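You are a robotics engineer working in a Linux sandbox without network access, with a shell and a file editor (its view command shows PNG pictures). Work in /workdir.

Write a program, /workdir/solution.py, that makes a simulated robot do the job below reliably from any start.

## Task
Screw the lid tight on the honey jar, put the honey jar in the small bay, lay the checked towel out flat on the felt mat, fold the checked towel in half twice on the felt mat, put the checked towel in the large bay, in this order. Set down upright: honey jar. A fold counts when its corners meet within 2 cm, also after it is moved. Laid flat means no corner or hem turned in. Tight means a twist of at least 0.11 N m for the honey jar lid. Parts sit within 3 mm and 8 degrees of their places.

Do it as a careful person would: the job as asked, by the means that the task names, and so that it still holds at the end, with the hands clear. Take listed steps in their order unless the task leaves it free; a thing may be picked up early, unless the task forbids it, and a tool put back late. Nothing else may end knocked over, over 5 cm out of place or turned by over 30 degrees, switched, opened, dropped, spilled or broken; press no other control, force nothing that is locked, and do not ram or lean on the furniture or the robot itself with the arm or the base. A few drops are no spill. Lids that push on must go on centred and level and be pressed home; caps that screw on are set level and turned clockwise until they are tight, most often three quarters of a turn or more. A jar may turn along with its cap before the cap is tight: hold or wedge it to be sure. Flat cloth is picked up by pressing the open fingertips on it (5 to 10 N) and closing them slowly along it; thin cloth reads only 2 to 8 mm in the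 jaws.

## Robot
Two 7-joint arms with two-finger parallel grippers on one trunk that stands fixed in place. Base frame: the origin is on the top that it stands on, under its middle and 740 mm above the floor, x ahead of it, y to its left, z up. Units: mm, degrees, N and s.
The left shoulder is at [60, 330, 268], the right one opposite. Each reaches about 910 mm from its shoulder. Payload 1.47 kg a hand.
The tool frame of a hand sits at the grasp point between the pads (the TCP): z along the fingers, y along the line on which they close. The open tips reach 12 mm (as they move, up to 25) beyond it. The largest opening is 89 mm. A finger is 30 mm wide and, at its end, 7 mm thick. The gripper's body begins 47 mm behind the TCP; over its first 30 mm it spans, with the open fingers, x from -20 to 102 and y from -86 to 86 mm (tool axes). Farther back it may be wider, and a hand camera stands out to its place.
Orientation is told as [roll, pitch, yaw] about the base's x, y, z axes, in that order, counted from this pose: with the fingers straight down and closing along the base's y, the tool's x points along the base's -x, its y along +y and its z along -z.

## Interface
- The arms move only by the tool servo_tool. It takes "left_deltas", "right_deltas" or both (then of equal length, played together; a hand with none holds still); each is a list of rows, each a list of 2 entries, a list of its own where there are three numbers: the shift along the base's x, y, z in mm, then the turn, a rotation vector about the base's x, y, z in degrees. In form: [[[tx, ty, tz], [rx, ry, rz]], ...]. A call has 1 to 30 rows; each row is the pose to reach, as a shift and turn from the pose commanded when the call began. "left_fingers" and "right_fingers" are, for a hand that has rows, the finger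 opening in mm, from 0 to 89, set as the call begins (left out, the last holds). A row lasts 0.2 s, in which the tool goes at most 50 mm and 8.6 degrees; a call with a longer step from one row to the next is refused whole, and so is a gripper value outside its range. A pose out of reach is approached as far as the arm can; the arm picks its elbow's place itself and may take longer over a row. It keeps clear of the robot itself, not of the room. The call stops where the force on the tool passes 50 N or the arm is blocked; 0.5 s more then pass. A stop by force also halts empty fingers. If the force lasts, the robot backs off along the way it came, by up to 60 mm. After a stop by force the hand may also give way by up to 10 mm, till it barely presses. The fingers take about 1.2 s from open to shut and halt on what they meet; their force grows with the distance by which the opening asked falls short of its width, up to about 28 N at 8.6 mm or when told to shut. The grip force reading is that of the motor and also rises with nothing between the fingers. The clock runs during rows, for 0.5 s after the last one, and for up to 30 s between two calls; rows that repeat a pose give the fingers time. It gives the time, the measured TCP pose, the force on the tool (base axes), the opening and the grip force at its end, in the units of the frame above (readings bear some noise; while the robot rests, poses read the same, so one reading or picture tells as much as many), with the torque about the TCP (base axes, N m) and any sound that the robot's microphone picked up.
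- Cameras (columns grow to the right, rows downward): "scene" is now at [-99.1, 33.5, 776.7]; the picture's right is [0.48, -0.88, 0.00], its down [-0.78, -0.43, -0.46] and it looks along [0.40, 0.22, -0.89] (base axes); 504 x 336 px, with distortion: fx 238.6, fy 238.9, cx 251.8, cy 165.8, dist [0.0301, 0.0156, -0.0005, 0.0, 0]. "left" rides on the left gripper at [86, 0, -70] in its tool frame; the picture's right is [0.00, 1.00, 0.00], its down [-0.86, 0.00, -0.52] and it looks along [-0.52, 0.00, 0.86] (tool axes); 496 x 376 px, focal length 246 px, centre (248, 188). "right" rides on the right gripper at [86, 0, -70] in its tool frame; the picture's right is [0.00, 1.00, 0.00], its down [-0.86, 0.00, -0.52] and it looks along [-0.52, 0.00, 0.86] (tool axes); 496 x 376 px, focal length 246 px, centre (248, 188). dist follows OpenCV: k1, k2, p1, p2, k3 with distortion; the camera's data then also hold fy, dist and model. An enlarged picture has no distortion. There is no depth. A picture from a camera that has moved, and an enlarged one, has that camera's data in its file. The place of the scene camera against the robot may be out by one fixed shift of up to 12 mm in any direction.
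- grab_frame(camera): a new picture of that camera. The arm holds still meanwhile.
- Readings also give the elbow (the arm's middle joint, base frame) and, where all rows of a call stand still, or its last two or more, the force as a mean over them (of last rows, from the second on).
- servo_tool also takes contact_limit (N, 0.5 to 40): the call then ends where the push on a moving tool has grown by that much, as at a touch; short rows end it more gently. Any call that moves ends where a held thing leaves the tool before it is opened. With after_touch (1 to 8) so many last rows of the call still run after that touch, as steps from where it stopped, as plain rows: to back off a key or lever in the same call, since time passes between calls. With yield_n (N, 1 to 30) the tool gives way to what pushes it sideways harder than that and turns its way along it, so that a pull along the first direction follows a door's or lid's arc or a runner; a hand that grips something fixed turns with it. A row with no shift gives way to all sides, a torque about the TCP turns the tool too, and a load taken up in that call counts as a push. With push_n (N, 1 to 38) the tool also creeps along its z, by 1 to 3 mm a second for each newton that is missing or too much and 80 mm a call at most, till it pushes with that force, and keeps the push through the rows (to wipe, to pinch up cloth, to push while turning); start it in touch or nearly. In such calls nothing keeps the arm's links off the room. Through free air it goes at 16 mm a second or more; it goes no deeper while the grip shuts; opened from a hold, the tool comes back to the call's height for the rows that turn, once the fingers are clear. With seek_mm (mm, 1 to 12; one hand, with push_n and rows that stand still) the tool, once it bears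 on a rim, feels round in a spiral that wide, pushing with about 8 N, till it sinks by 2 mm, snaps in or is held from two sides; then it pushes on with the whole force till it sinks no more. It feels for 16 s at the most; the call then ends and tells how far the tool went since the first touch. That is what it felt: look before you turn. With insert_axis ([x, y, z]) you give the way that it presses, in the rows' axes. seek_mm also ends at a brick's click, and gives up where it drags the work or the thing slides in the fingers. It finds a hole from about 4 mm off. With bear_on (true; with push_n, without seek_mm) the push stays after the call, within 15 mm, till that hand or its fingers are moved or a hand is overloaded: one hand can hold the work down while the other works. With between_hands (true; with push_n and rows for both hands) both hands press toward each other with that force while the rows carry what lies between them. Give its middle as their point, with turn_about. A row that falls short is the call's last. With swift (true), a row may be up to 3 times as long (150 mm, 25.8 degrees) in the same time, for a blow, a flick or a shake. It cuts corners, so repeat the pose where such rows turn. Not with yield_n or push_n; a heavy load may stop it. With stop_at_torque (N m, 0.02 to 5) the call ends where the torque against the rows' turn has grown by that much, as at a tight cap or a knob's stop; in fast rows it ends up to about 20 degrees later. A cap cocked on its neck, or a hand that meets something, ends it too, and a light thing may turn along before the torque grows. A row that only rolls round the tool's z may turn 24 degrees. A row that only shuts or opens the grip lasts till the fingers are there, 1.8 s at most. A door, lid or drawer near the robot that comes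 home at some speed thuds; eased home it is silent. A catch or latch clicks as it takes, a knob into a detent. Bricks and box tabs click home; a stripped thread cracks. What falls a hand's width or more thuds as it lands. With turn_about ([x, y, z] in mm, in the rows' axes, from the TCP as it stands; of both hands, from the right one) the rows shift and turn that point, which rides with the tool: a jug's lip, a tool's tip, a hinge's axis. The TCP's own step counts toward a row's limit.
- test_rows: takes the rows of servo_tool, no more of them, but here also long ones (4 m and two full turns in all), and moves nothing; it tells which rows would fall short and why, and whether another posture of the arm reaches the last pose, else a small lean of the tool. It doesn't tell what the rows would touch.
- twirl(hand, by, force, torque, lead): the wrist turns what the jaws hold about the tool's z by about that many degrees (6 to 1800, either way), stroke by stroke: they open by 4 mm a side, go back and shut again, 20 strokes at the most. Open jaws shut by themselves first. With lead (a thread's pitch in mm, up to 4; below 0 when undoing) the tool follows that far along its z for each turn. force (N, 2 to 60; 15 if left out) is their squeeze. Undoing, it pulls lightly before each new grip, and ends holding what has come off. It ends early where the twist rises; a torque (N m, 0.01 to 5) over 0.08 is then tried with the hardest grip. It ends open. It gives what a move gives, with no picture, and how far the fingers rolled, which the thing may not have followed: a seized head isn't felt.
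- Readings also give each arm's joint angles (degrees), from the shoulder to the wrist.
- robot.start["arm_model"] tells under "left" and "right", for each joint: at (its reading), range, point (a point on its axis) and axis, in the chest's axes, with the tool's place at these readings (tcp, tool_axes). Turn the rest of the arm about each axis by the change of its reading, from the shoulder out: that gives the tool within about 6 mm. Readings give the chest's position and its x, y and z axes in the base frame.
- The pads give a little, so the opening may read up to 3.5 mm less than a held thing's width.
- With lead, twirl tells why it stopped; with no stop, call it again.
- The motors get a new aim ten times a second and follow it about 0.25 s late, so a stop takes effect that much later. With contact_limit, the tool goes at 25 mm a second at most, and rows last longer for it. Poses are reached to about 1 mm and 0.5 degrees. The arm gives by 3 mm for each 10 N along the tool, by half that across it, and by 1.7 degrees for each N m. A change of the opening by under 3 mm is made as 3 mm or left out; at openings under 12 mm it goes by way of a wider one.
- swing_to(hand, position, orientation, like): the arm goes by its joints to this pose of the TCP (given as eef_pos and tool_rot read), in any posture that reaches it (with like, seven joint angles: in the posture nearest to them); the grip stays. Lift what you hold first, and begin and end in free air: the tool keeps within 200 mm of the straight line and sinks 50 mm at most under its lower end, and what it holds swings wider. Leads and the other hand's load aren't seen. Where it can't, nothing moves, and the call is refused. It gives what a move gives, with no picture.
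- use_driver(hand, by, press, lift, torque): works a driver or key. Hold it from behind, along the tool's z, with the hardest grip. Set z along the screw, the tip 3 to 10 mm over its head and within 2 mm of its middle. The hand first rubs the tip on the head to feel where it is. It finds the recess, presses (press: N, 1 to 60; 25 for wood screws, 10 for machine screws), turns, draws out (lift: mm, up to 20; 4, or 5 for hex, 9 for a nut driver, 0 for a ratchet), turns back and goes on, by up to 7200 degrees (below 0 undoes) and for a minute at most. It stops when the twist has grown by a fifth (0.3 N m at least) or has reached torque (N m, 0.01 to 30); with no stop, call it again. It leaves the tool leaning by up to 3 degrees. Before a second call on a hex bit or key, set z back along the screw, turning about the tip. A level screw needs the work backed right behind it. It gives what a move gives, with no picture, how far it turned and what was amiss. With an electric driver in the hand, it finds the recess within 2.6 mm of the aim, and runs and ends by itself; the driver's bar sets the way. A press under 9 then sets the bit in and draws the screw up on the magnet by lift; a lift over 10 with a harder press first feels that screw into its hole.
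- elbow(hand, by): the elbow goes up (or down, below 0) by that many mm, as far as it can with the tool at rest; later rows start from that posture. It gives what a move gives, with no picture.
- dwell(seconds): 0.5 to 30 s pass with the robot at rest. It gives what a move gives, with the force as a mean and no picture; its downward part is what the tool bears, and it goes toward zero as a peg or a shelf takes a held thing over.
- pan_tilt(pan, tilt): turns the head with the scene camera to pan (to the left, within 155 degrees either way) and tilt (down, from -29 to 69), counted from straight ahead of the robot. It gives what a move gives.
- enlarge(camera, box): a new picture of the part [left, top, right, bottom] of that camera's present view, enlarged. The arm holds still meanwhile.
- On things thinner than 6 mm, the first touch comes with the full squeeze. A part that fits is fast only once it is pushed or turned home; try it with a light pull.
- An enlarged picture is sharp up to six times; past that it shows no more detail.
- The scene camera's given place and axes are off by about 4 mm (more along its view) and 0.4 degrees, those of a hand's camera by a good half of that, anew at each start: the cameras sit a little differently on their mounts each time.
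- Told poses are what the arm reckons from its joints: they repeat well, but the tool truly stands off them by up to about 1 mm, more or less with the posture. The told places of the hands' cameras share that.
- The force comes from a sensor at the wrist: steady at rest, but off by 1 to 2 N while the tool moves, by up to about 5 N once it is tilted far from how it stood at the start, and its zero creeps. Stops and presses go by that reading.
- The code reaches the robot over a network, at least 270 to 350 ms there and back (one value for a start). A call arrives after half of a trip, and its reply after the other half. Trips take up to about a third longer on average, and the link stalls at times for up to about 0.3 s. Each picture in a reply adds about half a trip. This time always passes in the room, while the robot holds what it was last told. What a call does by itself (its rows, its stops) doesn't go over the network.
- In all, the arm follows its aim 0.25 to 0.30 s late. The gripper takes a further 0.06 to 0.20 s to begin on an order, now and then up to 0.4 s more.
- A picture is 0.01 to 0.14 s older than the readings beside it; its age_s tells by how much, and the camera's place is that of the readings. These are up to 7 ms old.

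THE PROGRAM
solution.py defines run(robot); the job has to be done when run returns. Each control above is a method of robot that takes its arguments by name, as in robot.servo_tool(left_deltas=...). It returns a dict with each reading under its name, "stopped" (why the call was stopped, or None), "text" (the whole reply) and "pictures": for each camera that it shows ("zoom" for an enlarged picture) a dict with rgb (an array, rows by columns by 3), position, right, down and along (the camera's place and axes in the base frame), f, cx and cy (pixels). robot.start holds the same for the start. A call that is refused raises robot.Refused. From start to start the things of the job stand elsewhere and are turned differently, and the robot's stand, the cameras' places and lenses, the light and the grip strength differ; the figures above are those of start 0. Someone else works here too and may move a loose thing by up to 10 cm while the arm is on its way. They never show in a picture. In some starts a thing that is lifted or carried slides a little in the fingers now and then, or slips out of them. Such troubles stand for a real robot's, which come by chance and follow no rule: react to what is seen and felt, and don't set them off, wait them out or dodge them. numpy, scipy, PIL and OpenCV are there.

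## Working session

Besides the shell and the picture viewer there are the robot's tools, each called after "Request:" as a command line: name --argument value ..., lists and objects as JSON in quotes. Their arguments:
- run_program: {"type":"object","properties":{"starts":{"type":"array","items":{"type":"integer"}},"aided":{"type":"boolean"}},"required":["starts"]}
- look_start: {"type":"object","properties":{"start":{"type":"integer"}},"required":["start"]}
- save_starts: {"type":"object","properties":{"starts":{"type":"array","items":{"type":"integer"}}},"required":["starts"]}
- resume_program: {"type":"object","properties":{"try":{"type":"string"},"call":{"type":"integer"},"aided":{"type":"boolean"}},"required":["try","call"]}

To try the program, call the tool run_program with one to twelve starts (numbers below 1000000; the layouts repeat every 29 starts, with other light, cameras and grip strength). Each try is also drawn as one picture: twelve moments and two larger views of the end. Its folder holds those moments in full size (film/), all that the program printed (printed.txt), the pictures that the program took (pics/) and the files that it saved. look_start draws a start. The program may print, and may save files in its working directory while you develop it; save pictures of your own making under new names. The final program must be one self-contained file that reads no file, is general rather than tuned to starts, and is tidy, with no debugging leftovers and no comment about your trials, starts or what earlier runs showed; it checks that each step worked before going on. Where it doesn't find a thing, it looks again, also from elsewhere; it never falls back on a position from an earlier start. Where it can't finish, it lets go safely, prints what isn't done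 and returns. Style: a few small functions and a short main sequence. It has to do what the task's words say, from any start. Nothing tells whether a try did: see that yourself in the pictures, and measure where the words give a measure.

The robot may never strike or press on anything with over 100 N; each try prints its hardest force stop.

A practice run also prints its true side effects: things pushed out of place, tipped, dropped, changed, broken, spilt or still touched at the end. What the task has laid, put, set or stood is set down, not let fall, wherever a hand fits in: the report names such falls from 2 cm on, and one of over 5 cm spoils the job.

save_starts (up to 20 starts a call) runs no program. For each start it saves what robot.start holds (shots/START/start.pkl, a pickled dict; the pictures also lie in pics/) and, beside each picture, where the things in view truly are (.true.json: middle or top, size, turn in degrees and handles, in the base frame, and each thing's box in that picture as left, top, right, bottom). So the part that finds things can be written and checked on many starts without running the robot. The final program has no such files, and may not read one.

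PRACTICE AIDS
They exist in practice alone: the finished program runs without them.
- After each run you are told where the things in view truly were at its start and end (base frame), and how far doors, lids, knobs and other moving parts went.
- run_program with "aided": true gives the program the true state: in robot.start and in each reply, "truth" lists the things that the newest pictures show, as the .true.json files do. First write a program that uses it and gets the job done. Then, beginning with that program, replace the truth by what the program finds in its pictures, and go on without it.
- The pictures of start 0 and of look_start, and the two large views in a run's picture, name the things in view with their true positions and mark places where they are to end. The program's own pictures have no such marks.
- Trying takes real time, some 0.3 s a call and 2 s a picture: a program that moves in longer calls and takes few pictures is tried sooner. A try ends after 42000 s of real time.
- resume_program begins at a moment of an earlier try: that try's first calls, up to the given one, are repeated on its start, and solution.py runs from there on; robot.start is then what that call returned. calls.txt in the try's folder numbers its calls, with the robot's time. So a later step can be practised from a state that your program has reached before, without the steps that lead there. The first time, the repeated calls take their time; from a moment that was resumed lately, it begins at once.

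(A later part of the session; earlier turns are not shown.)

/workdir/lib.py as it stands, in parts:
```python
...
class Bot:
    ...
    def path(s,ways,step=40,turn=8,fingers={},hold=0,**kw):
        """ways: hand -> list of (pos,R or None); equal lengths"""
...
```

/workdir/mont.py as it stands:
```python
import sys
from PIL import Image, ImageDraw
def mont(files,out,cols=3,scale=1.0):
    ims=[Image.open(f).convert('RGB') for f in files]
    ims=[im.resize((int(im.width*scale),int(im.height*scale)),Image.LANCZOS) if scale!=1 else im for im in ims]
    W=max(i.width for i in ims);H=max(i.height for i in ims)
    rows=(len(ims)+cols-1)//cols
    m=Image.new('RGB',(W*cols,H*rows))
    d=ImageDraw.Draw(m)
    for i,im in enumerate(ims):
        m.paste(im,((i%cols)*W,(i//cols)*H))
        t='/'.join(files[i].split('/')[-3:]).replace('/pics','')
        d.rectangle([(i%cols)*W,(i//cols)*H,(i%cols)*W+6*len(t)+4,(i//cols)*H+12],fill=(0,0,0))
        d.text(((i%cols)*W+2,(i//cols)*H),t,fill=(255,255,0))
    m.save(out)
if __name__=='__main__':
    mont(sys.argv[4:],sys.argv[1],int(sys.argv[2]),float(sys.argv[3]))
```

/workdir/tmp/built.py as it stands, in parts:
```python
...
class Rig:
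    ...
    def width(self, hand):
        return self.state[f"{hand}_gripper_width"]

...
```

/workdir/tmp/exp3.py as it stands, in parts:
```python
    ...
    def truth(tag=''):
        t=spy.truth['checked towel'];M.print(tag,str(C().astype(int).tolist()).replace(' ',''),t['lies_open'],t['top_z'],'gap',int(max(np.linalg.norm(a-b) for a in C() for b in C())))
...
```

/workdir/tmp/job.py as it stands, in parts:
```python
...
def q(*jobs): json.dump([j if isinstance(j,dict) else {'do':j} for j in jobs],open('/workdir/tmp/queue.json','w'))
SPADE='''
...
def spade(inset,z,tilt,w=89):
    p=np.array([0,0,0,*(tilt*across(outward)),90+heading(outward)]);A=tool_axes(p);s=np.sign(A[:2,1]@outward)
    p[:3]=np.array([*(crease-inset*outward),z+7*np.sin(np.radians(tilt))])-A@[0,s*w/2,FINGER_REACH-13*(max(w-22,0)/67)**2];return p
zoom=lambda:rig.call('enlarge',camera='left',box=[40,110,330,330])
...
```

```bash
cd /workdir && cat src/d_jar.py dev.py tmp/job.py tmp/exp3.py; cat tmp/exp3_c.py; cat tmp/sol_019.py; cat solution.py
```

```text
# ---------------------------------------------------------------- the jar

LID_LOOSE, LID_TIGHT = 67.0, 64.0
TWIST_WANTED = 0.15
JAR_VIEWPOINTS = [(420, -230, 330, 190), (400, -360, 330, 150), (330, -80, 330, 220), (430, 0, 330, 180)]


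def locate(rig, hand, name, finder, near=None, turn=180):
    """Find the thing, and hover over it until it is seen right under the hand."""
    for first in range(6):
        if near is None:
            viewpoints = np.roll(JAR_VIEWPOINTS, -(first // 2), axis=0)
            near = search(rig, hand, name, lambda picture: finder(picture, (310, -200), 290), viewpoints)
        seen = finder(look(rig, hand, near, CLEAR_HEIGHT, bearing(hand, near) + turn), near, 110)
        if seen is not None and np.linalg.norm(seen[:2] - near[:2]) < 20:
            return seen
        near = seen
    raise Trouble(f"the {name} was not found from close by")


def lid_on_jar(picture, near, half):
    return find_lid(picture, near, half, [LID_ON_JAR])


def holds_jar(rig, hand):
    return 44 < rig.width(hand) < 56


def check_holds(rig, hand, name):
    if not holds_jar(rig, hand):
        raise Trouble(f"the {name} is not in the {hand} hand")


def grasp(rig, hand, name, xy, top, tips):
    """Take a round thing from above, with the finger ends at the given height."""
    pose = reach(hand, [*xy[:2], tips + FINGER_REACH], rig.pose(hand)[5])
    rig.go(hand, tips_at(pose, xy[:2], top + 12), fingers=72)
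    low = tips_at(pose, xy[:2], tips)
    if lower(rig, hand, low, 6) > low[2] + 4:
        raise Trouble(f"the fingers landed on something at the {name}")
    rig.grip([hand], 0)
    check_holds(rig, hand, name)
    rig.taken[hand] = rig.pose(hand)
    return rig.pose(hand)


def set_down(rig, hand, name, pose):
    """Lower the held thing to about this pose, and let go once it stands."""
    rig.go(hand, placed(pose, z=pose[2] + 18))
    check_holds(rig, hand, name)
    lower(rig, hand, placed(pose, z=pose[2] - 10), 2.5)
    open_up(rig, hand)


def open_up(rig, hand):
    rig.grip([hand], 70)
    rig.taken.pop(hand, None)
    withdraw(rig, hand)


def clear_spots(mat):
    """Places beside the mat that suit both arms, the best first."""
    edge = mat.at(0, -MAT_SIZE[1] / 2)[1]
    return [np.array([x, min(edge - 45, -130) - y]) for y in (0, 70, 140) for x in (350, 385, 315)]


def make_room(rig, mat, lid):
    """Find the open jar, and see that the hand can stand upright over it and get at the lid."""
    finder = lambda picture, near, half: find_jar(picture, near, half, lid)
    jar = locate(rig, "right", "jar", finder)
    if radius("right", jar) > 255 and np.linalg.norm(jar - lid[:2]) > 125:
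        return jar
    spot = max(clear_spots(mat), key=lambda spot: min(np.linalg.norm(spot - lid[:2]), 140))
    start = grasp(rig, "right", "jar", jar, JAR_HEIGHT, 22)
    end = placed(start, start[:2] + spot - jar)
    rig.go("right", placed(start, z=start[2] + 25), rest=1)
    rig.go("right", placed(end, z=end[2] + 25), step=30)
    set_down(rig, "right", "jar", end)
    return spot


def aim_lid(rig, held, lid, jar):
    """Carry the lid to the jar, and tell where the jar's mouth is."""
    for _ in range(4):
        shift = np.append(jar - lid[:2] - 25 * tool_axes(held)[:2, 0], 130)
        rig.go("right", held + np.append(shift, [0, 0, 0]))
        check_holds(rig, "right", "lid")
        picture, top = rig.picture("right"), lid + shift
        seen = find_jar(picture, jar, 130, top)
        if seen is None:
            break
        if np.linalg.norm(seen - jar) < 20:
            # The jaws centre the lid, so its seeming offset between them is the camera's error.
            sideways, in_hand = tool_axes(held)[:2, 1], find_lid(picture, top, 10, [top[2]])
            error = 0 if in_hand is None else (in_hand[:2] - rig.pose("right")[:2]) @ sideways
            mouth = find_honey(picture, seen, top)
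            return (seen if mouth is None else mouth) - error * sideways
        jar = seen
    raise Trouble("the jar was not where it had been")


def seat_lid(rig, seat):
    """Lower the lid on the neck and feel for the place where it sinks; tell whether it did."""
    rig.go("right", placed(seat, z=seat[2] + 18))
    if lower(rig, "right", placed(seat, z=seat[2] - 3), 2.5) > seat[2] + 2:
        rig.grip(["right"], 0, rows=3, push_n=6, seek_mm=7, insert_axis=[0, 0, -1])
    check_holds(rig, "right", "lid")
    return abs(rig.pose("right")[2] - seat[2] + 3) < 6


def put_lid_on(rig, mat):
    """Lay the lid on the jar, unless it is there already, and tell where the jar stands."""
    lid = locate(rig, "right", "lid", find_lid)
    if lid[2] == LID_ON_JAR:
        return lid[:2]
    jar = make_room(rig, mat, lid)
    lid = locate(rig, "right", "lid", lambda *view: find_lid(*view, [LID_HEIGHT]), lid)
    held = grasp(rig, "right", "lid", lid, LID_HEIGHT, 1.5)
    rig.go("right", placed(held, held[:2] + 30 * direction(bearing("right", held)), held[2] + 100))
    for _ in range(3):
        jar = aim_lid(rig, held, lid, jar)
        if seat_lid(rig, placed(held, held[:2] + jar - lid[:2], held[2] + LID_LOOSE - LID_HEIGHT)):
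            open_up(rig, "right")
            return jar
        withdraw(rig, "right")
    raise Trouble("the lid did not sink on the neck")


def run_lid_down(rig, jar):
    """Turn the lid down its thread and lift the jar by it."""
    lid = locate(rig, "right", "lid on the jar", lid_on_jar, jar, turn=335)
    empty = rig.read("right", "force")[2]
    grasp(rig, "right", "lid", lid, LID_LOOSE, LID_LOOSE - LID_HEIGHT + 1)
    rig.grip(["right"], 0, rows=2, push_n=4)
    for _ in range(2):
        rig.call("servo_tool", right_deltas=[[[0, 0, 0], [0, 0, -14 * row]] for row in range(1, 11)], push_n=4)
    standing = rig.taken["right"] = rig.pose("right") * [1, 1, 1, 0, 0, 1]
    rig.go("right", placed(standing, z=standing[2] + 10), rest=3)
    if empty - rig.read("right", "force")[2] < 1.1:
        raise Trouble("the lid did not take the thread")
    return standing


def twist(rig):
    rig.grip(["right"], 0, rows=4)
    return rig.read("right", "ft_torque")[2]


def turn_lid_tight(rig):
    """Turn the lid of the jar that the left hand holds until the wrist feels enough twist."""
    check_holds(rig, "left", "jar")
    slack = twist(rig)
    for _ in range(24):
        if rig.read("right", "joint angles")[6] > 152:
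            rig.grip(["right"], 66)
            rig.go("right", rig.pose("right") + [0, 0, 0, 0, 0, 80])
            rig.grip(["right"], 0)
        rig.call("servo_tool", right_deltas=[[[0, 0, -0.03 * row], [0, 0, -3 * row]] for row in range(1, 7)],
                 stop_at_torque=0.13)
        if abs(twist(rig) - slack) > TWIST_WANTED:
            return
    raise Trouble("the lid did not get tight")


def close_jar(rig, mat):
    """Screw the lid on with the right hand while the left holds the jar, and tell where it stands."""
    park(rig, "left")
    standing = run_lid_down(rig, put_lid_on(rig, mat))
    spot = clear_spots(mat)[0]
    rig.go("right", placed(standing, z=105), placed(standing, spot, 105), placed(standing, spot, 205), step=30)
    check_holds(rig, "right", "jar")
    side = np.array([*spot, 150, -89.8, 0, 270])
    beside = placed(side, spot + [0, 120], 210)
    rig.swing("left", beside, like=[35, 10, 0, 145, 115, 79, 23])
    side[5] = beside[5] = yaw_along([0, 1], rig.pose("left")[5])
    try:
        rig.go("left", placed(side, spot + [0, 60]), side, fingers=80)
        rig.grip(["left"], 0)
        turn_lid_tight(rig)
    finally:
        rig.grip(["left"], 80)
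        rig.go("left", placed(side, spot + [0, 60]), beside)
    set_down(rig, "right", "jar", placed(rig.pose("right") * [1, 1, 1, 0, 0, 1], z=standing[2]))
    return spot


def stow_jar(rig, tray, jar):
    """Stand the closed jar in the small bay."""
    park(rig, "right")
    tray = locate_tray(rig, tray.centre)
    bay = tray.at(SMALL_BAY, 0)
    lid = locate(rig, "left", "jar", lid_on_jar, jar)
    start = grasp(rig, "left", "jar", lid, LID_TIGHT, 24)
    end = np.array([*bay, start[2] + TRAY_FLOOR, *start[3:5], yaw_along(tray.axes[0], 180)])
    rig.go("left", placed(start, z=165), rest=1)
    rig.go("left", placed(end, [400, (lid[1] + bay[1]) / 2], 165), placed(end, z=165), rest=1)
    rig.go("left", placed(end, z=end[2] + TRAY_HEIGHT + 5))
    if lower(rig, "left", placed(end, z=end[2] + 18), 3) > end[2] + 22:
        raise Trouble("the jar met something above the bay")
    set_down(rig, "left", "jar", end)
    if find_lid(look(rig, "left", bay, CLEAR_HEIGHT + 20, end[5]), bay, 20, [LID_TIGHT + TRAY_FLOOR]) is None:
        raise Trouble("the jar is not seen standing in the small bay")
    return tray
"""development harness: builds the program from src/ and logs every call"""
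import sys, glob, time, json, numpy as np, cv2, os
np.set_printoptions(precision=1,suppress=True,linewidth=200)
def build(files=None):
    files=files or sorted(glob.glob('/workdir/src/*.py'))
    return '\n\n'.join(open(f).read().strip('\n')+'\n' for f in files)
def load():
    import types
    src=build();open('built.py','w').write(src)
    m=types.ModuleType('built');exec(compile(src,os.path.abspath('built.py'),'exec'),m.__dict__);return m
class Late(Exception):pass
class Spy:
    def __init__(s,robot,limit=1e9):
        s.limit=limit
        s.r=robot;s.start=robot.start;s.Refused=robot.Refused;s.f=open('log.txt','w');s.n=0;s.t0=time.time();s.truth={};s.last={}
        s.note(robot.start);s.s=dict(robot.start)
    def note(s,o):
        for t in o.get('truth',[]): s.truth[t['name']]=t
    def log(s,*a): print(*a,file=s.f,flush=True)
    def __getattr__(s,name):
        def f(**k):
            s.n+=1
            if time.time()-s.t0>s.limit:raise Late()
            fr=sys._getframe(1);who=[]
            while fr and len(who)<2:
                if fr.f_code.co_name not in('call','move','go','grip','swing','picture','f','<lambda>'):who.append(fr.f_code.co_name)
                fr=fr.f_back
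            try:o=getattr(s.r,name)(**k)
            except s.Refused as e:
                s.log(s.n,name,who,'REFUSED',e,{a:b for a,b in k.items() if 'deltas' not in a});raise
            s.note(o);s.s.update(o)
            hs=[h for h in('left','right') if h+'_deltas' in k or k.get('hand')==h]
            opt=' '.join(f'{a}={b}' for a,b in k.items() if a not in('left_deltas','right_deltas','position','orientation','like','hand'))
            s.log(f"#{s.n} t={s.s.get('time',0):.1f} r={time.time()-s.t0:.0f} {name} {'<'.join(who)} {opt}")
            if name!='test_rows':
              for h in hs:
                g=lambda n:np.array(o[h+'_'+n])
                s.log(f"      {h[0]} {g('eef_pos')} {g('tool_rot').round().astype(int)} F{g('force')} T{o[h+'_ft_torque']} w={o[h+'_gripper_width']}/{o[h+'_grasp_force']} el{g('elbow').round().astype(int)} j7={int(g('joint angles')[6])}")
            for l in o['text'].split('\n'):
                if not l.startswith(('time','left_','right_','chest','head pan','taken','left joints','right joints','stops so')) and 'f, cx' not in l and 'changed by as much' not in l: s.log('      !',l)
            for n,t in s.truth.items():
                if n=='checked towel': d=f"{np.array(t['own_corners']).astype(int).tolist()} open={t['lies_open']} top={t['top_z']:.0f}"
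                else: d=f"{np.array(t.get('centre',t.get('top'))).astype(int).tolist()} yaw={t['yaw']:.0f} tilt={t.get('tilt')}"
                if s.last.get(n)!=d and n!='candle': s.log('      *',n,d)
                s.last[n]=d
            for c,p in o.get('pictures',{}).items():
                os.makedirs('my',exist_ok=True)
                cv2.imwrite(f'my/{s.n:03d}_{c}.png',p['rgb'][...,::-1])
                json.dump({**{a:(b.tolist() if hasattr(b,'tolist') else b) for a,b in p.items() if a!='rgb'},'truth':s.truth,'who':who,'state':{a:b for a,b in s.s.items() if a.startswith(('left_','right_'))}},open(f'my/{s.n:03d}_{c}.json','w'))
            return o
        return f
import json,sys
def q(*jobs): json.dump([j if isinstance(j,dict) else {'do':j} for j in jobs],open('/workdir/tmp/queue.json','w'))
SPADE='''
crease=np.array([387.,220.5]);outward=direction(87.7)
def spade(inset,z,tilt,w=89):
    p=np.array([0,0,0,*(tilt*across(outward)),90+heading(outward)]);A=tool_axes(p);s=np.sign(A[:2,1]@outward)
    p[:3]=np.array([*(crease-inset*outward),z+7*np.sin(np.radians(tilt))])-A@[0,s*w/2,FINGER_REACH-13*(max(w-22,0)/67)**2];return p
zoom=lambda:rig.call('enlarge',camera='left',box=[40,110,330,330])
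'''
import numpy as np,json
def go(M,rig,spy):
    Q=json.load(open('/workdir/tmp/queue.json'));job=Q.pop(0);json.dump(Q,open('/workdir/tmp/queue.json','w'));M.print(job.get("v",""))
    def box(c,size):return M.Box([np.array(c[:2])+np.array(size)/2*[a,b] for a in(1,-1) for b in(1,-1)])
    c=np.array(job.get('mat',[315,160]));table=M.Table(box(c,M.MAT_SIZE),box(c+[10,425],M.TRAY_SIZE))
    M.VARIANT.update(job.get('v',{}))
    def C():return np.array(spy.truth['checked towel']['own_corners'])
    def truth(tag=''):
        t=spy.truth['checked towel'];M.print(tag,str(C().astype(int).tolist()).replace(' ',''),t['lies_open'],t['top_z'],'gap',int(max(np.linalg.norm(a-b) for a in C() for b in C())))
    exec(job['do'],{**vars(M),**locals()})
import numpy as np,json
from scipy.spatial.transform import Rotation as R
X,Y=np.eye(2)
def boxes(M):
    def box(c,size):
        c=np.array(c[:2]);return M.Box([c+np.array(size)/2*[a,b] for a in(1,-1) for b in(1,-1)])
    return box([315,160],M.MAT_SIZE),box([325,585],M.TRAY_SIZE)
def short(w): return 13*(max(w-22,0)/67)**2
def d(x=0,y=0,z=0,rx=0,ry=0,rz=0):return np.array([x,y,z,rx,ry,rz],float)
def go(M,rig,spy):
    Q=json.load(open('/workdir/tmp/queue.json'));job=Q.pop(0);json.dump(Q,open('/workdir/tmp/queue.json','w'));M.print(job)
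    mat,tray=boxes(M)
    def C():return np.array(spy.truth['checked towel']['own_corners'])
    def truth(tag=''):
        t=spy.truth['checked towel'];M.print(tag,str(C().astype(int).tolist()).replace(' ',''),t['lies_open'],t['top_z'],'w',rig.width('left'),rig.width('right'))
    def lean_back(xy,lean,yaw=360):
        p=M.leaning(xy,-lean);p[5]=yaw;return p
    if job['kind']=='pinch':
        hem=np.array([512.,job.get('y',120)]);h='right';w=job.get('w',44);f=job.get('f',7)
        low=lean_back(hem-job['d']*X,job['lean'])
        rig.go(h,M.placed(low,z=low[2]+25),fingers=w);rig.go(h,low,step=30)
        rig.grip([h],w,rows=3,push_n=f);rig.grip([h],0,rows=2,push_n=f);truth('closed')
        M.rise(rig,[h],job.get('up',110),may_stop=True);truth('lifted')
        if job.get('pic'):rig.picture('left')
    def finger_pose(near,lean,yaw=180):
        # near corner of the finger ends at this place
        p=np.array([0,0,0,0,lean,yaw],float)
        return M.tips_at(p,near,M.MAT_TOP+3,np.array([-15 if yaw==180 else 15,0,M.FINGER_REACH]))
    if job['kind']=='drag':
        hem=np.array([512.,job.get('y',120)]);h='left';w=job.get('w',44);f=job.get('f',7)
        a=hem-job['over']*X;b=a-job['drag']*X
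        low=finger_pose(a,job['l0'])
        if rig.pose('right')[1]>0:rig.go('right',rig.pose('right')+d(-90,-130,40))
        rig.go(h,M.placed(low,z=low[2]+15),fingers=w);rig.go(h,low,step=30)
        rig.grip([h],w,rows=3,push_n=job.get('f0',4));p=rig.pose(h);M.print(p-low)
        rig.go(h,p-d(job['drag']),step=4,push_n=job.get('f0',4));truth('dragged');rig.call('enlarge',camera='left',box=[164,130,332,290])
        p=rig.pose(h);rig.go(h,p+finger_pose(b,job['l1'])-finger_pose(b,job['l0']),turn=4,push_n=f,rest=2)
        rig.grip([h],0,rows=2,push_n=f);truth('closed');rig.call('enlarge',camera='left',box=[164,130,332,290])
        M.rise(rig,[h],14,may_stop=True);M.rise(rig,[h],job.get('up',90),may_stop=True);truth('lifted');rig.picture('left')
    def finish(y0=120):
        crease=np.array([349.,y0]);o=M.find_towel(rig.overview(),tray,crease+[30,-100],300,6)
        crease[0]=np.median(o[(np.abs(np.abs(o[:,1]-y0)-30)<10)&(o[:,0]<420),0]);M.print('crease',crease)
        low=lean_back(crease+7*X,17)
        M.travel(rig,'right',low+[-60,-120,120,0,0,0]);rig.go('right',low+[-25,0,75,0,0,0],fingers=44)
        M.pinch(rig,'right',low);truth('crease pinched')
        x,y,_=(M.tips(rig,'left')+M.tips(rig,'right'))/2
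        M.shift_pair(rig,[[x,y,80]],step=30);M.print(M.tips(rig,'left'),M.tips(rig,'right'))
        rig.go('right',rig.pose('right')-[25,0,0,0,0,0],contact_limit=1.5,may_stop=True);truth('taut');M.print(M.tips(rig,'right'))
        x,y,_=(M.tips(rig,'left')+M.tips(rig,'right'))/2
        M.shift_pair(rig,[[x-20,y,250]],step=30);truth('hang');rig.picture('left');x-=20
        M.shift_pair(rig,[[x,y+110,240]],rest=2)
        M.shift_pair(rig,[[x,y-20,140],[x,y-130,40],[x,y-160,M.MAT_TOP+10]],step=25);truth('laid')
        rig.grip(M.HANDS,36,rows=3);M.rise(rig,M.HANDS,45,may_stop=True);M.rise(rig,M.HANDS,25,may_stop=True)
        rig.go('right',rig.pose('right')+[-30,-120,70,0,0,0]);M.look(rig,'left',(x+20,y-40),220,180);truth('end')
    if job['kind']=='rock':
        hem=np.array([512.,job.get('y',120)]);h='left';w=job.get('w',44);f=job.get('f',7);c0=C()
        a=hem-job['over']*X
        low=finger_pose(a,job['l0'])
        rig.go(h,M.placed(low,z=low[2]+15),fingers=w);rig.go(h,low,step=30)
        rig.grip([h],w,rows=3,push_n=job.get('f0',4));p=rig.pose(h)
        rig.go(h,p-d(job['drag']),step=6,push_n=job.get('f0',4));truth('dragged')
        low=M.leaning(hem-job['far']*X,job['l1'])
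        rig.go(h,low,turn=6,push_n=f,rest=2);rig.call('enlarge',camera='left',box=[164,130,332,290])
        rig.grip([h],0,rows=2,push_n=f);truth('closed');rig.call('enlarge',camera='left',box=[164,130,332,290]);rig.pinched[h]=M.touching_point(low)
        M.rise(rig,[h],14,may_stop=True);M.rise(rig,[h],40,may_stop=True);truth('lifted');rig.picture('left')
        if (np.abs(c0[:,1]-120)-np.abs(C()[:,1]-120)).min()<22:return
        M.rise(rig,[h],-40,may_stop=True);finish()
    if job['kind']=='finish':
        rig.pinched['left']=M.touching_point(rig.pose('left'));finish()
    def scoop_pose(inner,outward,yaw,w,tilt,z):
        p=np.array([0,0,0,*(tilt*M.across(outward)),yaw]);A=M.tool_axes(p)
        s=-np.sign(A[:2,1]@outward)
        p[:3]=np.array([*inner,z])-A@[0,s*w/2,M.FINGER_REACH-short(w)];return p
    def spread_():
        c=C();return int(max(np.linalg.norm(a-b) for a in c for b in c))
    def to_bay(outward):
        h='left';x,y,_=M.tips(rig,h);L=job.get('L',226)
        M.carry(rig,{h:[[x,y+25,90],[x,y+120,200],[x,y+170,L+45]]},step=25);truth('hang');rig.overview()
        if spread_()>70:return
        bay=lambda a:tray.at(M.LARGE_BAY+a,0)
        M.carry(rig,{h:[[*tray.at(M.LARGE_BAY+60,-140),L+60],[*bay(-105),L+50]]},90-job.get('rot',0),step=30,rest=3);truth('over');rig.picture(h)
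        M.carry(rig,{h:[[*bay(-105),L-10],[*bay(-45),L-55],[*bay(40),90],[*bay(90),35],[*bay(100),M.TRAY_FLOOR+12]]},step=20);truth('laid')
        rig.grip([h],36,rows=3);M.rise(rig,[h],45,may_stop=True);M.rise(rig,[h],35,may_stop=True)
        M.look(rig,h,bay(50),260,180);truth('end');M.print('spread',spread_())
    if job['kind']=='stow':
        h='left';w=job['w'];thick=job['thick'];force=job.get('f',6);outward=-Y
        edge,along,_=M.side_middle(rig,h,tray,np.array([400.,-40]),outward,160,180);outward=M.across(along)*np.sign(M.across(along)@outward)
        edge=edge+job.get('side',0)*along*np.sign(along[0])
        if job.get('rot'):outward=M.direction(M.heading(outward)+job['rot']);along=M.across(outward)
        yaw=M.yaw_along(along,180);M.print(edge,outward,yaw)
        inner=edge+(4-w)*outward;tilt=lambda w:min(np.degrees(np.arcsin(thick/(w+4))),12)
        low=scoop_pose(inner,outward,yaw,w,tilt(w),M.MAT_TOP+thick+1.5)
        rig.go(h,M.placed(low,z=low[2]+30),fingers=w);rig.go(h,low,step=15);rig.grip([h],w,rows=3,push_n=force);M.print(rig.pose(h)-low)
        rig.call('enlarge',camera='left',box=[144,130,352,290])
        z=M.MAT_TOP+thick+1.5+rig.pose(h)[2]-low[2]
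        for v in np.linspace(w,20,job.get('n',4))[1:]:
            rig.go(h,scoop_pose(inner,outward,yaw,v,tilt(v),z),fingers=float(v),step=4,push_n=force,may_stop=True);truth()
        rig.call('enlarge',camera='left',box=[144,130,352,290])
        rig.grip([h],0,rows=2,push_n=force);truth('closed');rig.pinched[h]=np.array([0,0,M.FINGER_REACH]);M.rise(rig,[h],14,may_stop=True)
        rig.call('enlarge',camera='left',box=[144,130,352,290])
        to_bay(outward)
    def lay_in_bay(normal,grip,depth):
        # grip: place of the held point relative to the packet's middle (along the crease normal, to its left)
        h='left';x,y,_=M.tips(rig,h);u=M.unit(grip);L=np.linalg.norm(grip)+np.abs(u)@[113,81]-depth
        back=-M.direction(M.heading(normal)+M.heading(u))
        M.carry(rig,{h:[[*([x,y]+25*back),90],[*([x,y]+back*0.5*L),0.85*L],[*([x,y]+back*0.7*L),L+60]]},step=25);truth('hang');rig.overview()
        if spread_()>70:return
        at=lambda s:tray.at(*(np.array([M.LARGE_BAY,0])+grip-(depth+s)*u))
        M.carry(rig,{h:[[*tray.at(M.LARGE_BAY+40,-140),L+70],[*at(L+5),L+60]]},-M.heading(normal),step=30,rest=3);truth('over');rig.picture(h)
        M.carry(rig,{h:[[*at(L+5),L+15],[*at(0.65*L),0.72*L],[*at(0.15*L),0.25*L],[*at(0),M.TRAY_FLOOR+12]]},step=20);truth('laid')
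        rig.grip([h],36,rows=3);M.rise(rig,[h],45,may_stop=True);M.rise(rig,[h],35,may_stop=True)
        M.look(rig,h,tray.at(0,0),260,180);truth('end');M.print('spread',spread_())
    corner=np.array([323.,-78]);A_=np.array([489.,-49]);ex=M.unit(A_-corner);ey=M.across(ex)
    if job['kind']=='D':
        h='left';w=job['w'];thick=job['thick'];force=6;M.park(rig,'right')
        outward=-M.unit(162*ex+226*ey);yaw=M.yaw_along(M.across(outward),160)
        inner=corner+(2-w)*outward;tilt=lambda w:min(np.degrees(np.arcsin(thick/(w+4))),12)
        low=scoop_pose(inner,outward,yaw,w,tilt(w),M.MAT_TOP+thick+1.5)
        rig.go(h,M.placed(low,z=low[2]+30),fingers=w);rig.go(h,low,step=15);rig.grip([h],w,rows=3,push_n=force);M.print(rig.pose(h)-low)
        z=M.MAT_TOP+thick+1.5+rig.pose(h)[2]-low[2]
        for v in np.linspace(w,20,3)[1:]:
            rig.go(h,scoop_pose(inner,outward,yaw,v,tilt(v),z),fingers=float(v),step=4,push_n=force,may_stop=True)
        rig.grip([h],0,rows=2,push_n=force);truth('closed');rig.pinched[h]=np.array([0,0,M.FINGER_REACH]);M.rise(rig,[h],14,may_stop=True)
        rig.call('enlarge',camera='left',box=[144,130,352,290])
        lay_in_bay(-ey,np.array([113.,-81]),w-5)
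    if job['kind']=='E':
        diag=M.unit(ex+ey);lean=job['lean'];w=job['w']
        rig.go('left',rig.pose('left')+d(90,60,20))
        p=np.array([0,0,0,*(-lean*M.across(diag)),M.yaw_along(diag,job.get('yaw',390))]);p[5]=job.get('yaw',p[5])
        low=M.tips_at(p,corner+job['in']*diag,M.MAT_TOP+3)
        M.travel(rig,'right',low+d(-30,-30,110))
        M.pinch(rig,'right',low,w);truth('corner pinched')
        rig.go('right',rig.pose('right')+d(*(job['fwd']*diag),job['up']),step=20);truth('corner up');rig.picture('left');rig.overview()
import sys,os,traceback,time;sys.path.insert(0,'/workdir');sys.path.insert(0,'/workdir/tmp')
import dev, numpy as np
STARTS=[2,3,5,6,7,8,10,12,13,16,22,23]
def run(robot):
    M=dev.load();spy=dev.Spy(robot,limit=85*60);rig=M.Rig(spy)
    M.print=lambda *a:(print(*a) if str(a[0]).startswith(('TROUBLE','VARIANT','DONE')) or ':' in str(a[0]) else None,spy.log('>>>',*a))
    k=STARTS.index(int(os.getcwd().split('start')[-1]))
    stagger,peel=[(0,20),(10,0),(4,12)][k%3]
    S=[(60,8),(80,5),(80,8),(70,7)]
    M.VARIANT.update(stagger=stagger,peel=peel,comb=k%2,scoops=(S*2)[k//3:k//3+3]);M.print('VARIANT',M.VARIANT)
    def attempt(n,step,*a):
        try:return M.keep_trying(rig,n,step,*a)
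        except M.Trouble as t:M.print('TROUBLE',t,[f.name for f in traceback.extract_tb(t.__traceback__)][2:])
    try:
        mat,tray=M.survey(rig)
        jar=attempt(3,M.close_jar,mat)
        if jar is not None:tray=attempt(2,M.stow_jar,tray,jar) or tray
        attempt(3,M.fold_and_stow,mat,tray)
        M.print('DONE')
    except dev.Late:M.print('TROUBLE late')
import sys,os,traceback,time;sys.path.insert(0,'/workdir');sys.path.insert(0,'/workdir/tmp')
import dev, numpy as np
def run(robot):
    M=dev.load();spy=dev.Spy(robot);rig=M.Rig(spy)
    M.print=lambda *a:(print(*a),spy.log('>>>',*a))
    print(time.strftime('%T'))
    import exp3
    try:exp3.go(M,rig,spy)
    except M.Trouble as t:M.print('TROUBLE',t,[f.name for f in traceback.extract_tb(t.__traceback__)][1:])
    print(time.strftime('%T'))
```

```bash
cd /workdir && ls -d */ | head -30; ls tries 2>/dev/null | tail -5; cat tmp/lg.sh; d=$(find . -maxdepth 2 -name '044_start3'); echo $d; ls $d $d/my; cat $d/log.txt | cut -c1-220 | tail -50
```

```text
__pycache__/
pics/
runs/
shots/
src/
start0/
tmp/
#!/bin/bash
# lg.sh run start from to : compact log
awk -v a=$3 -v b=$4 '/^#/{n=substr($1,2)+0} n>=a&&n<=b' /workdir/runs/$1_start$2/log.txt | grep -v "bay\|felt mat\|gift tray\|candle" | sed -E 's/ el\[[^]]*\]//; s/ T\[[^]]*\]//; s/ r=[0-9]+//; s/servo_tool //; s/checked towel //; s/; the commanded.*//; s/_fingers//g; s/, /,/g' | tr -s ' ' | tr '\n' ' ' | sed 's/#/\n#/g'; echo
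./runs/044_start3
./runs/044_start3:
built.py
calls.txt
film
film.png
log.txt
my
pics
printed.txt
solution.py

./runs/044_start3/my:
003_zoom.json
003_zoom.png
005_zoom.json
005_zoom.png
007_zoom.json
007_zoom.png
009_zoom.json
009_zoom.png
011_zoom.json
011_zoom.png
>>> 
#1 t=415.7 r=5 servo_tool <module><run 
      l [385.8 188.7  49.1] [  8   0 178] F[ 0.   0.8 -0.3] T[-0.08, 0.0, 0.01] w=88.7/0.0 el[102 314 562] j7=3
      * honey jar [479, 583, 37] yaw=-129 tilt=0
      * small bay [477, 585, 6] yaw=90 tilt=None
      * checked towel [[445, 0, 4], [454, -8, 7], [453, -14, 5], [447, -12, 4]] open=0.26 top=29
      * felt mat [315, 160, 3] yaw=90 tilt=None
      * gift tray [325, 585, 20] yaw=-90 tilt=0
#2 t=418.0 r=12 servo_tool lower<<module> contact_limit=2
      l [385.9 188.5  21.6] [  8   0 178] F[-0.4  1.1  1.6] T[-0.09, 0.0, 0.01] w=88.7/0.0 el[128 300 556] j7=0
>>> z 3.0445025100285683
#3 t=418.0 r=15 enlarge <module><run camera=left box=[40, 110, 330, 330]
#4 t=420.4 r=28 servo_tool <module><run 
      l [384.6 165.8  22.2] [  8   0 178] F[-0.5  2.1  0.6] T[-0.17, -0.03, 0.02] w=88.7/0.1 el[131 295 555] j7=2
      * checked towel [[445, -1, 4], [454, -9, 7], [452, -14, 5], [447, -12, 4]] open=0.25 top=29
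#5 t=420.4 r=33 enlarge <module><run camera=left box=[40, 110, 330, 330]
>>>  [[445,-1,4],[454,-9,7],[452,-14,5],[447,-12,4]] 0.25 29.0 gap 14
#6 t=423.8 r=66 servo_tool <module><run 
      l [384.6 160.1  63.4] [ 35   0 178] F[-2.1  0.3 -1.5] T[-0.14, -0.24, 0.18] w=88.7/0.1 el[109 318 561] j7=-43
      * checked towel [[445, -1, 4], [454, -9, 7], [452, -14, 5], [447, -12, 4]] open=0.24 top=44
#7 t=423.8 r=73 enlarge <module><run camera=left box=[40, 110, 330, 330]
      * checked towel [[445, -1, 4], [454, -9, 7], [452, -14, 5], [447, -12, 4]] open=0.24 top=43
>>>  [[445,-1,4],[454,-9,7],[452,-14,5],[447,-12,4]] 0.24 43.0 gap 14
#8 t=426.6 r=103 servo_tool <module><run 
      l [383.3 157.9  63.1] [ 48   0 178] F[-2.3 -0.2 -2.7] T[-0.27, -0.22, 0.27] w=88.7/0.1 el[136 319 556] j7=-57
      * checked towel [[445, -1, 4], [454, -9, 7], [452, -14, 5], [447, -12, 4]] open=0.23 top=45
#9 t=426.6 r=110 enlarge <module><run camera=left box=[40, 110, 330, 330]
>>>  [[445,-1,4],[454,-9,7],[452,-14,5],[447,-12,4]] 0.23 45.0 gap 14
#10 t=429.1 r=135 servo_tool <module><run 
      l [383.9 137.2  53.7] [ 48   0 178] F[-3.7  0.4 -0.5] T[-0.2, -0.26, 0.36] w=89.3/0.6 el[148 312 552] j7=-58
      * checked towel [[445, -1, 4], [454, -10, 7], [452, -15, 5], [447, -13, 4]] open=0.21 top=45
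#11 t=429.1 r=140 enlarge <module><run camera=left box=[40, 110, 330, 330]
>>>  [[445,-1,4],[454,-10,7],[452,-15,5],[447,-13,4]] 0.21 45.0 gap 15
```

```bash
cd /workdir && python mont.py tmp/m.png 3 1.0 runs/044_start3/my/0{03,05,07,09,11}_zoom.png; cat runs/044_start3/calls.txt | tail -14 | cut -c1-200; cat tmp/queue.json
```

```text
200 410.5 s grab_frame
201 413.3 s swing_to
202 413.7 s grab_frame
203 415.7 s servo_tool
204 418.0 s servo_tool
205 418.4 s enlarge
206 420.4 s servo_tool
207 420.8 s enlarge
208 423.8 s servo_tool
209 424.2 s enlarge
210 426.6 s servo_tool
211 427.0 s enlarge
212 429.1 s servo_tool
213 429.4 s enlarge
[]
```

View /workdir/tmp/m.png

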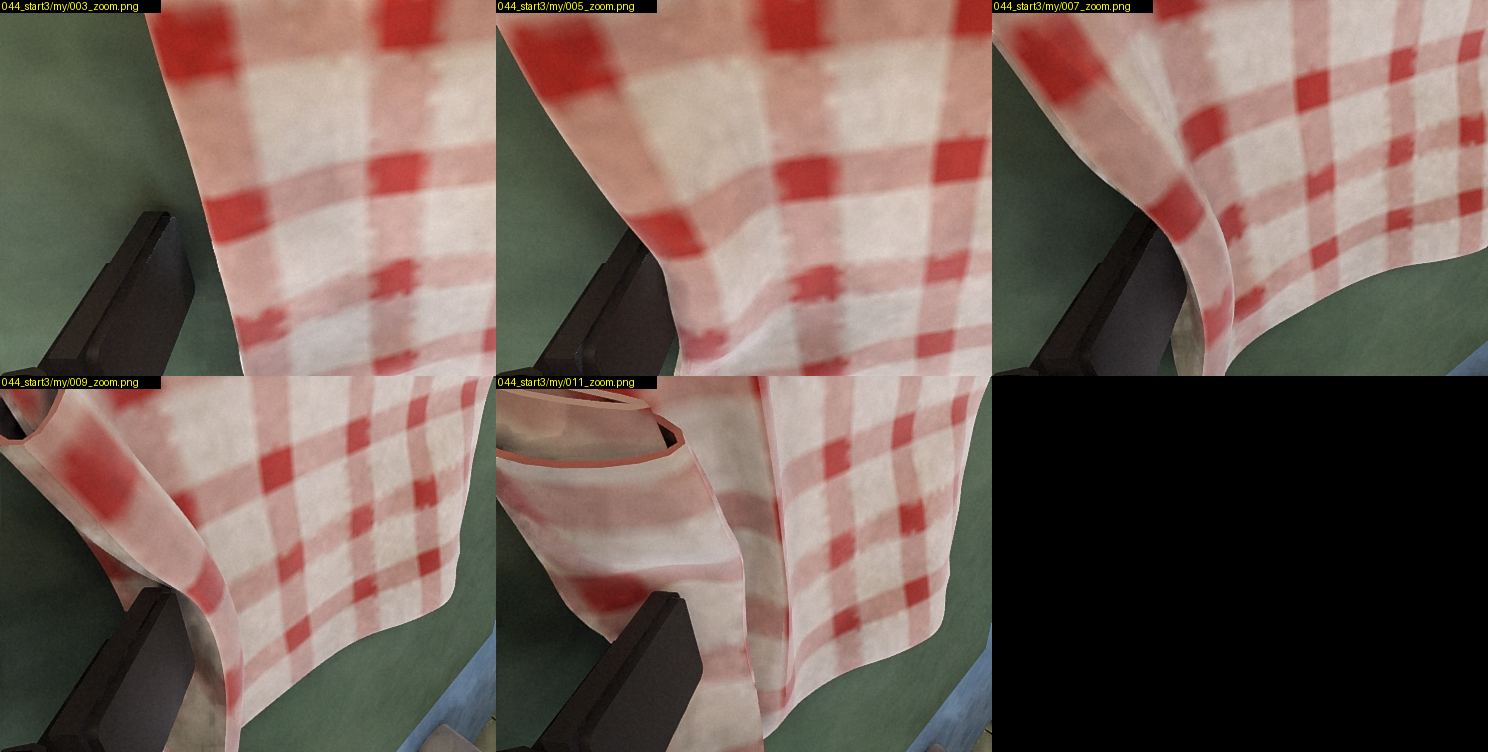

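```bash
cd /workdir && python - <<'E'
import sys;sys.path.insert(0,'tmp')
from job import *
q(SPADE+'''
rig.go('left',spade(45,20,48),step=8);zoom();truth()
rig.go('left',spade(30,30,48),step=8);zoom();truth()
for w in (60,35,15): rig.go('left',spade(30,30,48,w),fingers=w,step=6,rest=1)
zoom()
rig.go('left',spade(30,30,48,4),fingers=0,step=6,rest=3);zoom();truth('closed');print(rig.width('left'))
''')
E
```

```text
(no output)
```

Request:
resume_program --try "044_start3" --call 213 --aided true

```text
start 3: the program ran to its end; ended at 442 s after 10 calls; force stops 0; side effects: gift towel is still touched; picture: runs/045_start3/film.png
truly, at the start (base frame, mm): honey jar middle [442.0, -174.0, 31.0], turned -157.0 degrees; honey jar lid middle [188.0, -174.0, 6.0], turned -61.0 degrees; small bay top [477.0, 585.0, 6.0], turned 90.0 degrees; checked towel middle [339.0, 221.0, 26.0], its own corners [[237.0, 115.0, 5.0], [281.0, 251.0, 4.0], [437.0, 284.0, 4.0], [399.0, 149.0, 22.0]], 25% lying open; felt mat top [315.0, 160.0, 3.0], turned 90.0 degrees; large bay top [280.0, 585.0, 6.0], turned 90.0 degrees; gift tray middle [325.0, 585.0, 20.0], turned -90.0 degrees
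truly, at the end (base frame, mm): checked towel middle [382.0, 101.0, 10.0], its own corners [[445.0, -1.0, 4.0], [454.0, -10.0, 7.0], [452.0, -15.0, 5.0], [447.0, -13.0, 4.0]], 23% lying open; felt mat top [315.0, 160.0, 3.0], turned 90.0 degrees; gift tray middle [325.0, 585.0, 20.0], turned -90.0 degrees
23:01:05

 [[445,-1,4],[454,-10,7],[452,-15,5],[447,-13,4]] 0.23 42.0 gap 15
 [[445,-1,4],[454,-10,7],[452,-15,5],[447,-13,4]] 0.23 41.0 gap 15
closed [[445,-1,4],[454,-10,7],[452,-15,5],[447,-13,4]] 0.23 42.0 gap 15
2.5
23:03:11
```

```bash
cd /workdir && python mont.py tmp/m.png 2 1.0 runs/045_start3/my/*_zoom.png; tmp/lg.sh 045 3 1 20
```

```text
#1 t=431.4 <module><run   l [384.3 154.1 66. ] [ 48 0 178] F[-2.6 0. -2.3] w=88.7/0.0 j7=-57  * honey jar [479,583,37] yaw=-129 tilt=0  * honey jar lid [479,583,64] yaw=54 tilt=0  * [[445,-1,4],[454,-10,7],[452,-15,5],[447,-13,4]] open=0.23 top=42 
#2 t=431.4 enlarge <module><run camera=left box=[40,110,330,330] >>> [[445,-1,4],[454,-10,7],[452,-15,5],[447,-13,4]] 0.23 42.0 gap 15 
#3 t=433.4 <module><run   l [385.1 169.4 75.9] [ 48 0 178] F[-3.1 -0.2 -2.8] w=88.7/0.1 j7=-56  * [[445,-1,4],[454,-10,7],[452,-15,5],[447,-13,4]] open=0.23 top=41 
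#4 t=433.4 enlarge <module><run camera=left box=[40,110,330,330] >>> [[445,-1,4],[454,-10,7],[452,-15,5],[447,-13,4]] 0.23 41.0 gap 15 
#5 t=435.6 <module><run left=60  l [385.5 185.2 71.1] [ 48 0 178] F[-3. -0.2 -2.1] w=60.1/0.2 j7=-57 
#6 t=437.3 <module><run left=35  l [386.3 196.8 63.6] [ 48 0 178] F[-3. -0.4 -3.1] w=34.7/0.0 j7=-59  * [[445,-1,4],[454,-10,7],[452,-15,5],[447,-13,4]] open=0.23 top=40 
#7 t=438.7 <module><run left=15  l [385.7 203.9 57.7] [ 48 0 178] F[-3.2 -0.1 -2.6] w=14.9/0.0 j7=-60  * [[445,-1,4],[454,-10,7],[452,-15,5],[447,-13,4]] open=0.24 top=41 
#8 t=438.7 enlarge <module><run camera=left box=[40,110,330,330] 
#9 t=440.9 <module><run left=0  l [386.5 207. 52.8] [ 48 0 178] F[-3.3 -0.4 -2.8] w=2.5/22.1 j7=-61  * [[445,-1,4],[454,-10,7],[452,-15,5],[447,-13,4]] open=0.23 top=42 
#10 t=440.9 enlarge <module><run camera=left box=[40,110,330,330] >>> closed [[445,-1,4],[454,-10,7],[452,-15,5],[447,-13,4]] 0.23 42.0 gap 15 >>> 2.5 
```

View /workdir/tmp/m.png

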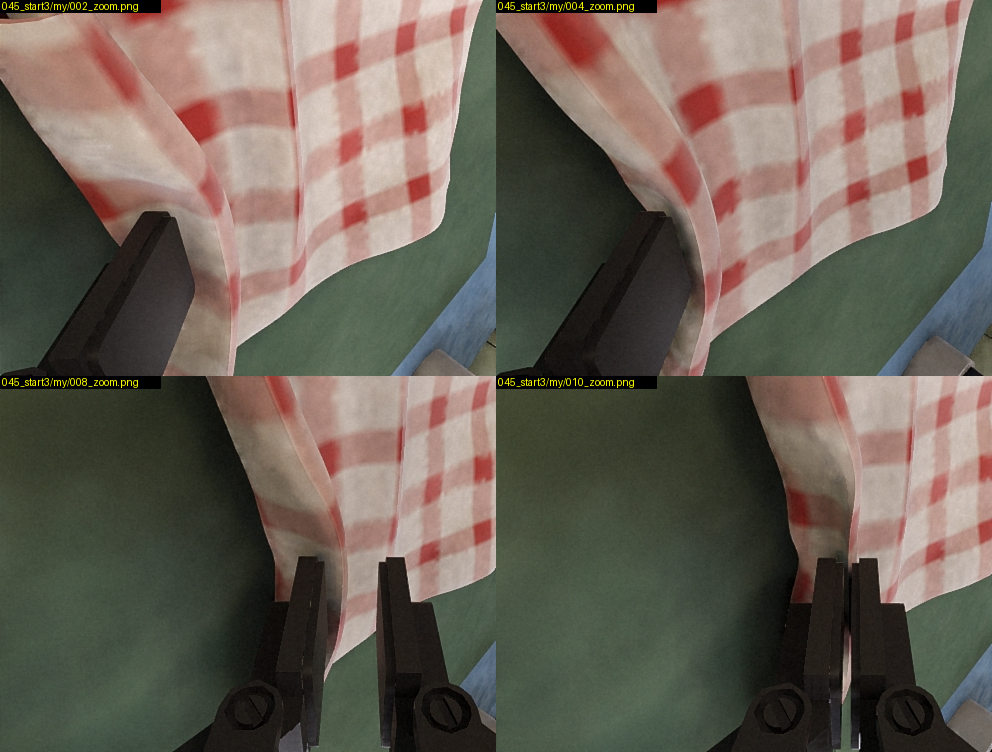

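```bash
cd /workdir && python - <<'E'
import sys;sys.path.insert(0,'tmp')
from job import *
q(SPADE+'''
rig.go('left',spade(22,20,10),spade(38,32,10),spade(55,36,10),step=8);zoom();truth()
rig.go('left',spade(58,20,10),spade(52,6,10),step=8);zoom();truth()
for w in (60,35): rig.go('left',spade(46,7,10,w),fingers=w,step=6,rest=1)
zoom()
rig.go('left',spade(42,9,10,4),fingers=0,step=6,rest=3);zoom();truth('closed');print(rig.width('left'))
''')
E
```

```text
(no output)
```

Request:
resume_program --try "044_start3" --call 207 --aided true

```text
start 3: the program ran to its end; ended at 434 s after 9 calls; force stops 0; side effects: gift towel is still touched; picture: runs/046_start3/film.png
truly, at the start (base frame, mm): honey jar middle [442.0, -174.0, 31.0], turned -157.0 degrees; honey jar lid middle [188.0, -174.0, 6.0], turned -61.0 degrees; small bay top [477.0, 585.0, 6.0], turned 90.0 degrees; checked towel middle [339.0, 221.0, 26.0], its own corners [[237.0, 115.0, 5.0], [281.0, 251.0, 4.0], [437.0, 284.0, 4.0], [399.0, 149.0, 22.0]], 25% lying open; felt mat top [315.0, 160.0, 3.0], turned 90.0 degrees; large bay top [280.0, 585.0, 6.0], turned 90.0 degrees; gift tray middle [325.0, 585.0, 20.0], turned -90.0 degrees
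truly, at the end (base frame, mm): honey jar middle [479.0, 583.0, 37.0], turned -129.0 degrees; honey jar lid middle [479.0, 583.0, 64.0], turned 54.0 degrees; small bay top [477.0, 585.0, 6.0], turned 90.0 degrees; checked towel middle [383.0, 107.0, 10.0], its own corners [[445.0, 0.0, 4.0], [456.0, 26.0, 9.0], [451.0, -13.0, 7.0], [447.0, -11.0, 4.0]], 22% lying open; felt mat top [315.0, 160.0, 3.0], turned 90.0 degrees; large bay top [280.0, 585.0, 6.0], turned 90.0 degrees; gift tray middle [325.0, 585.0, 20.0], turned -90.0 degrees
23:05:47

 [[445,-1,4],[454,-9,7],[452,-14,5],[447,-12,4]] 0.22 54.0 gap 14
 [[445,-1,4],[454,-9,7],[452,-14,5],[447,-12,4]] 0.22 42.0 gap 14
closed [[445,0,4],[456,26,9],[451,-13,7],[447,-11,4]] 0.22 43.0 gap 39
7.8
23:09:01
```

```bash
cd /workdir && python mont.py tmp/m.png 2 1.0 runs/046_start3/my/*_zoom.png
```

```text
(no output)
```

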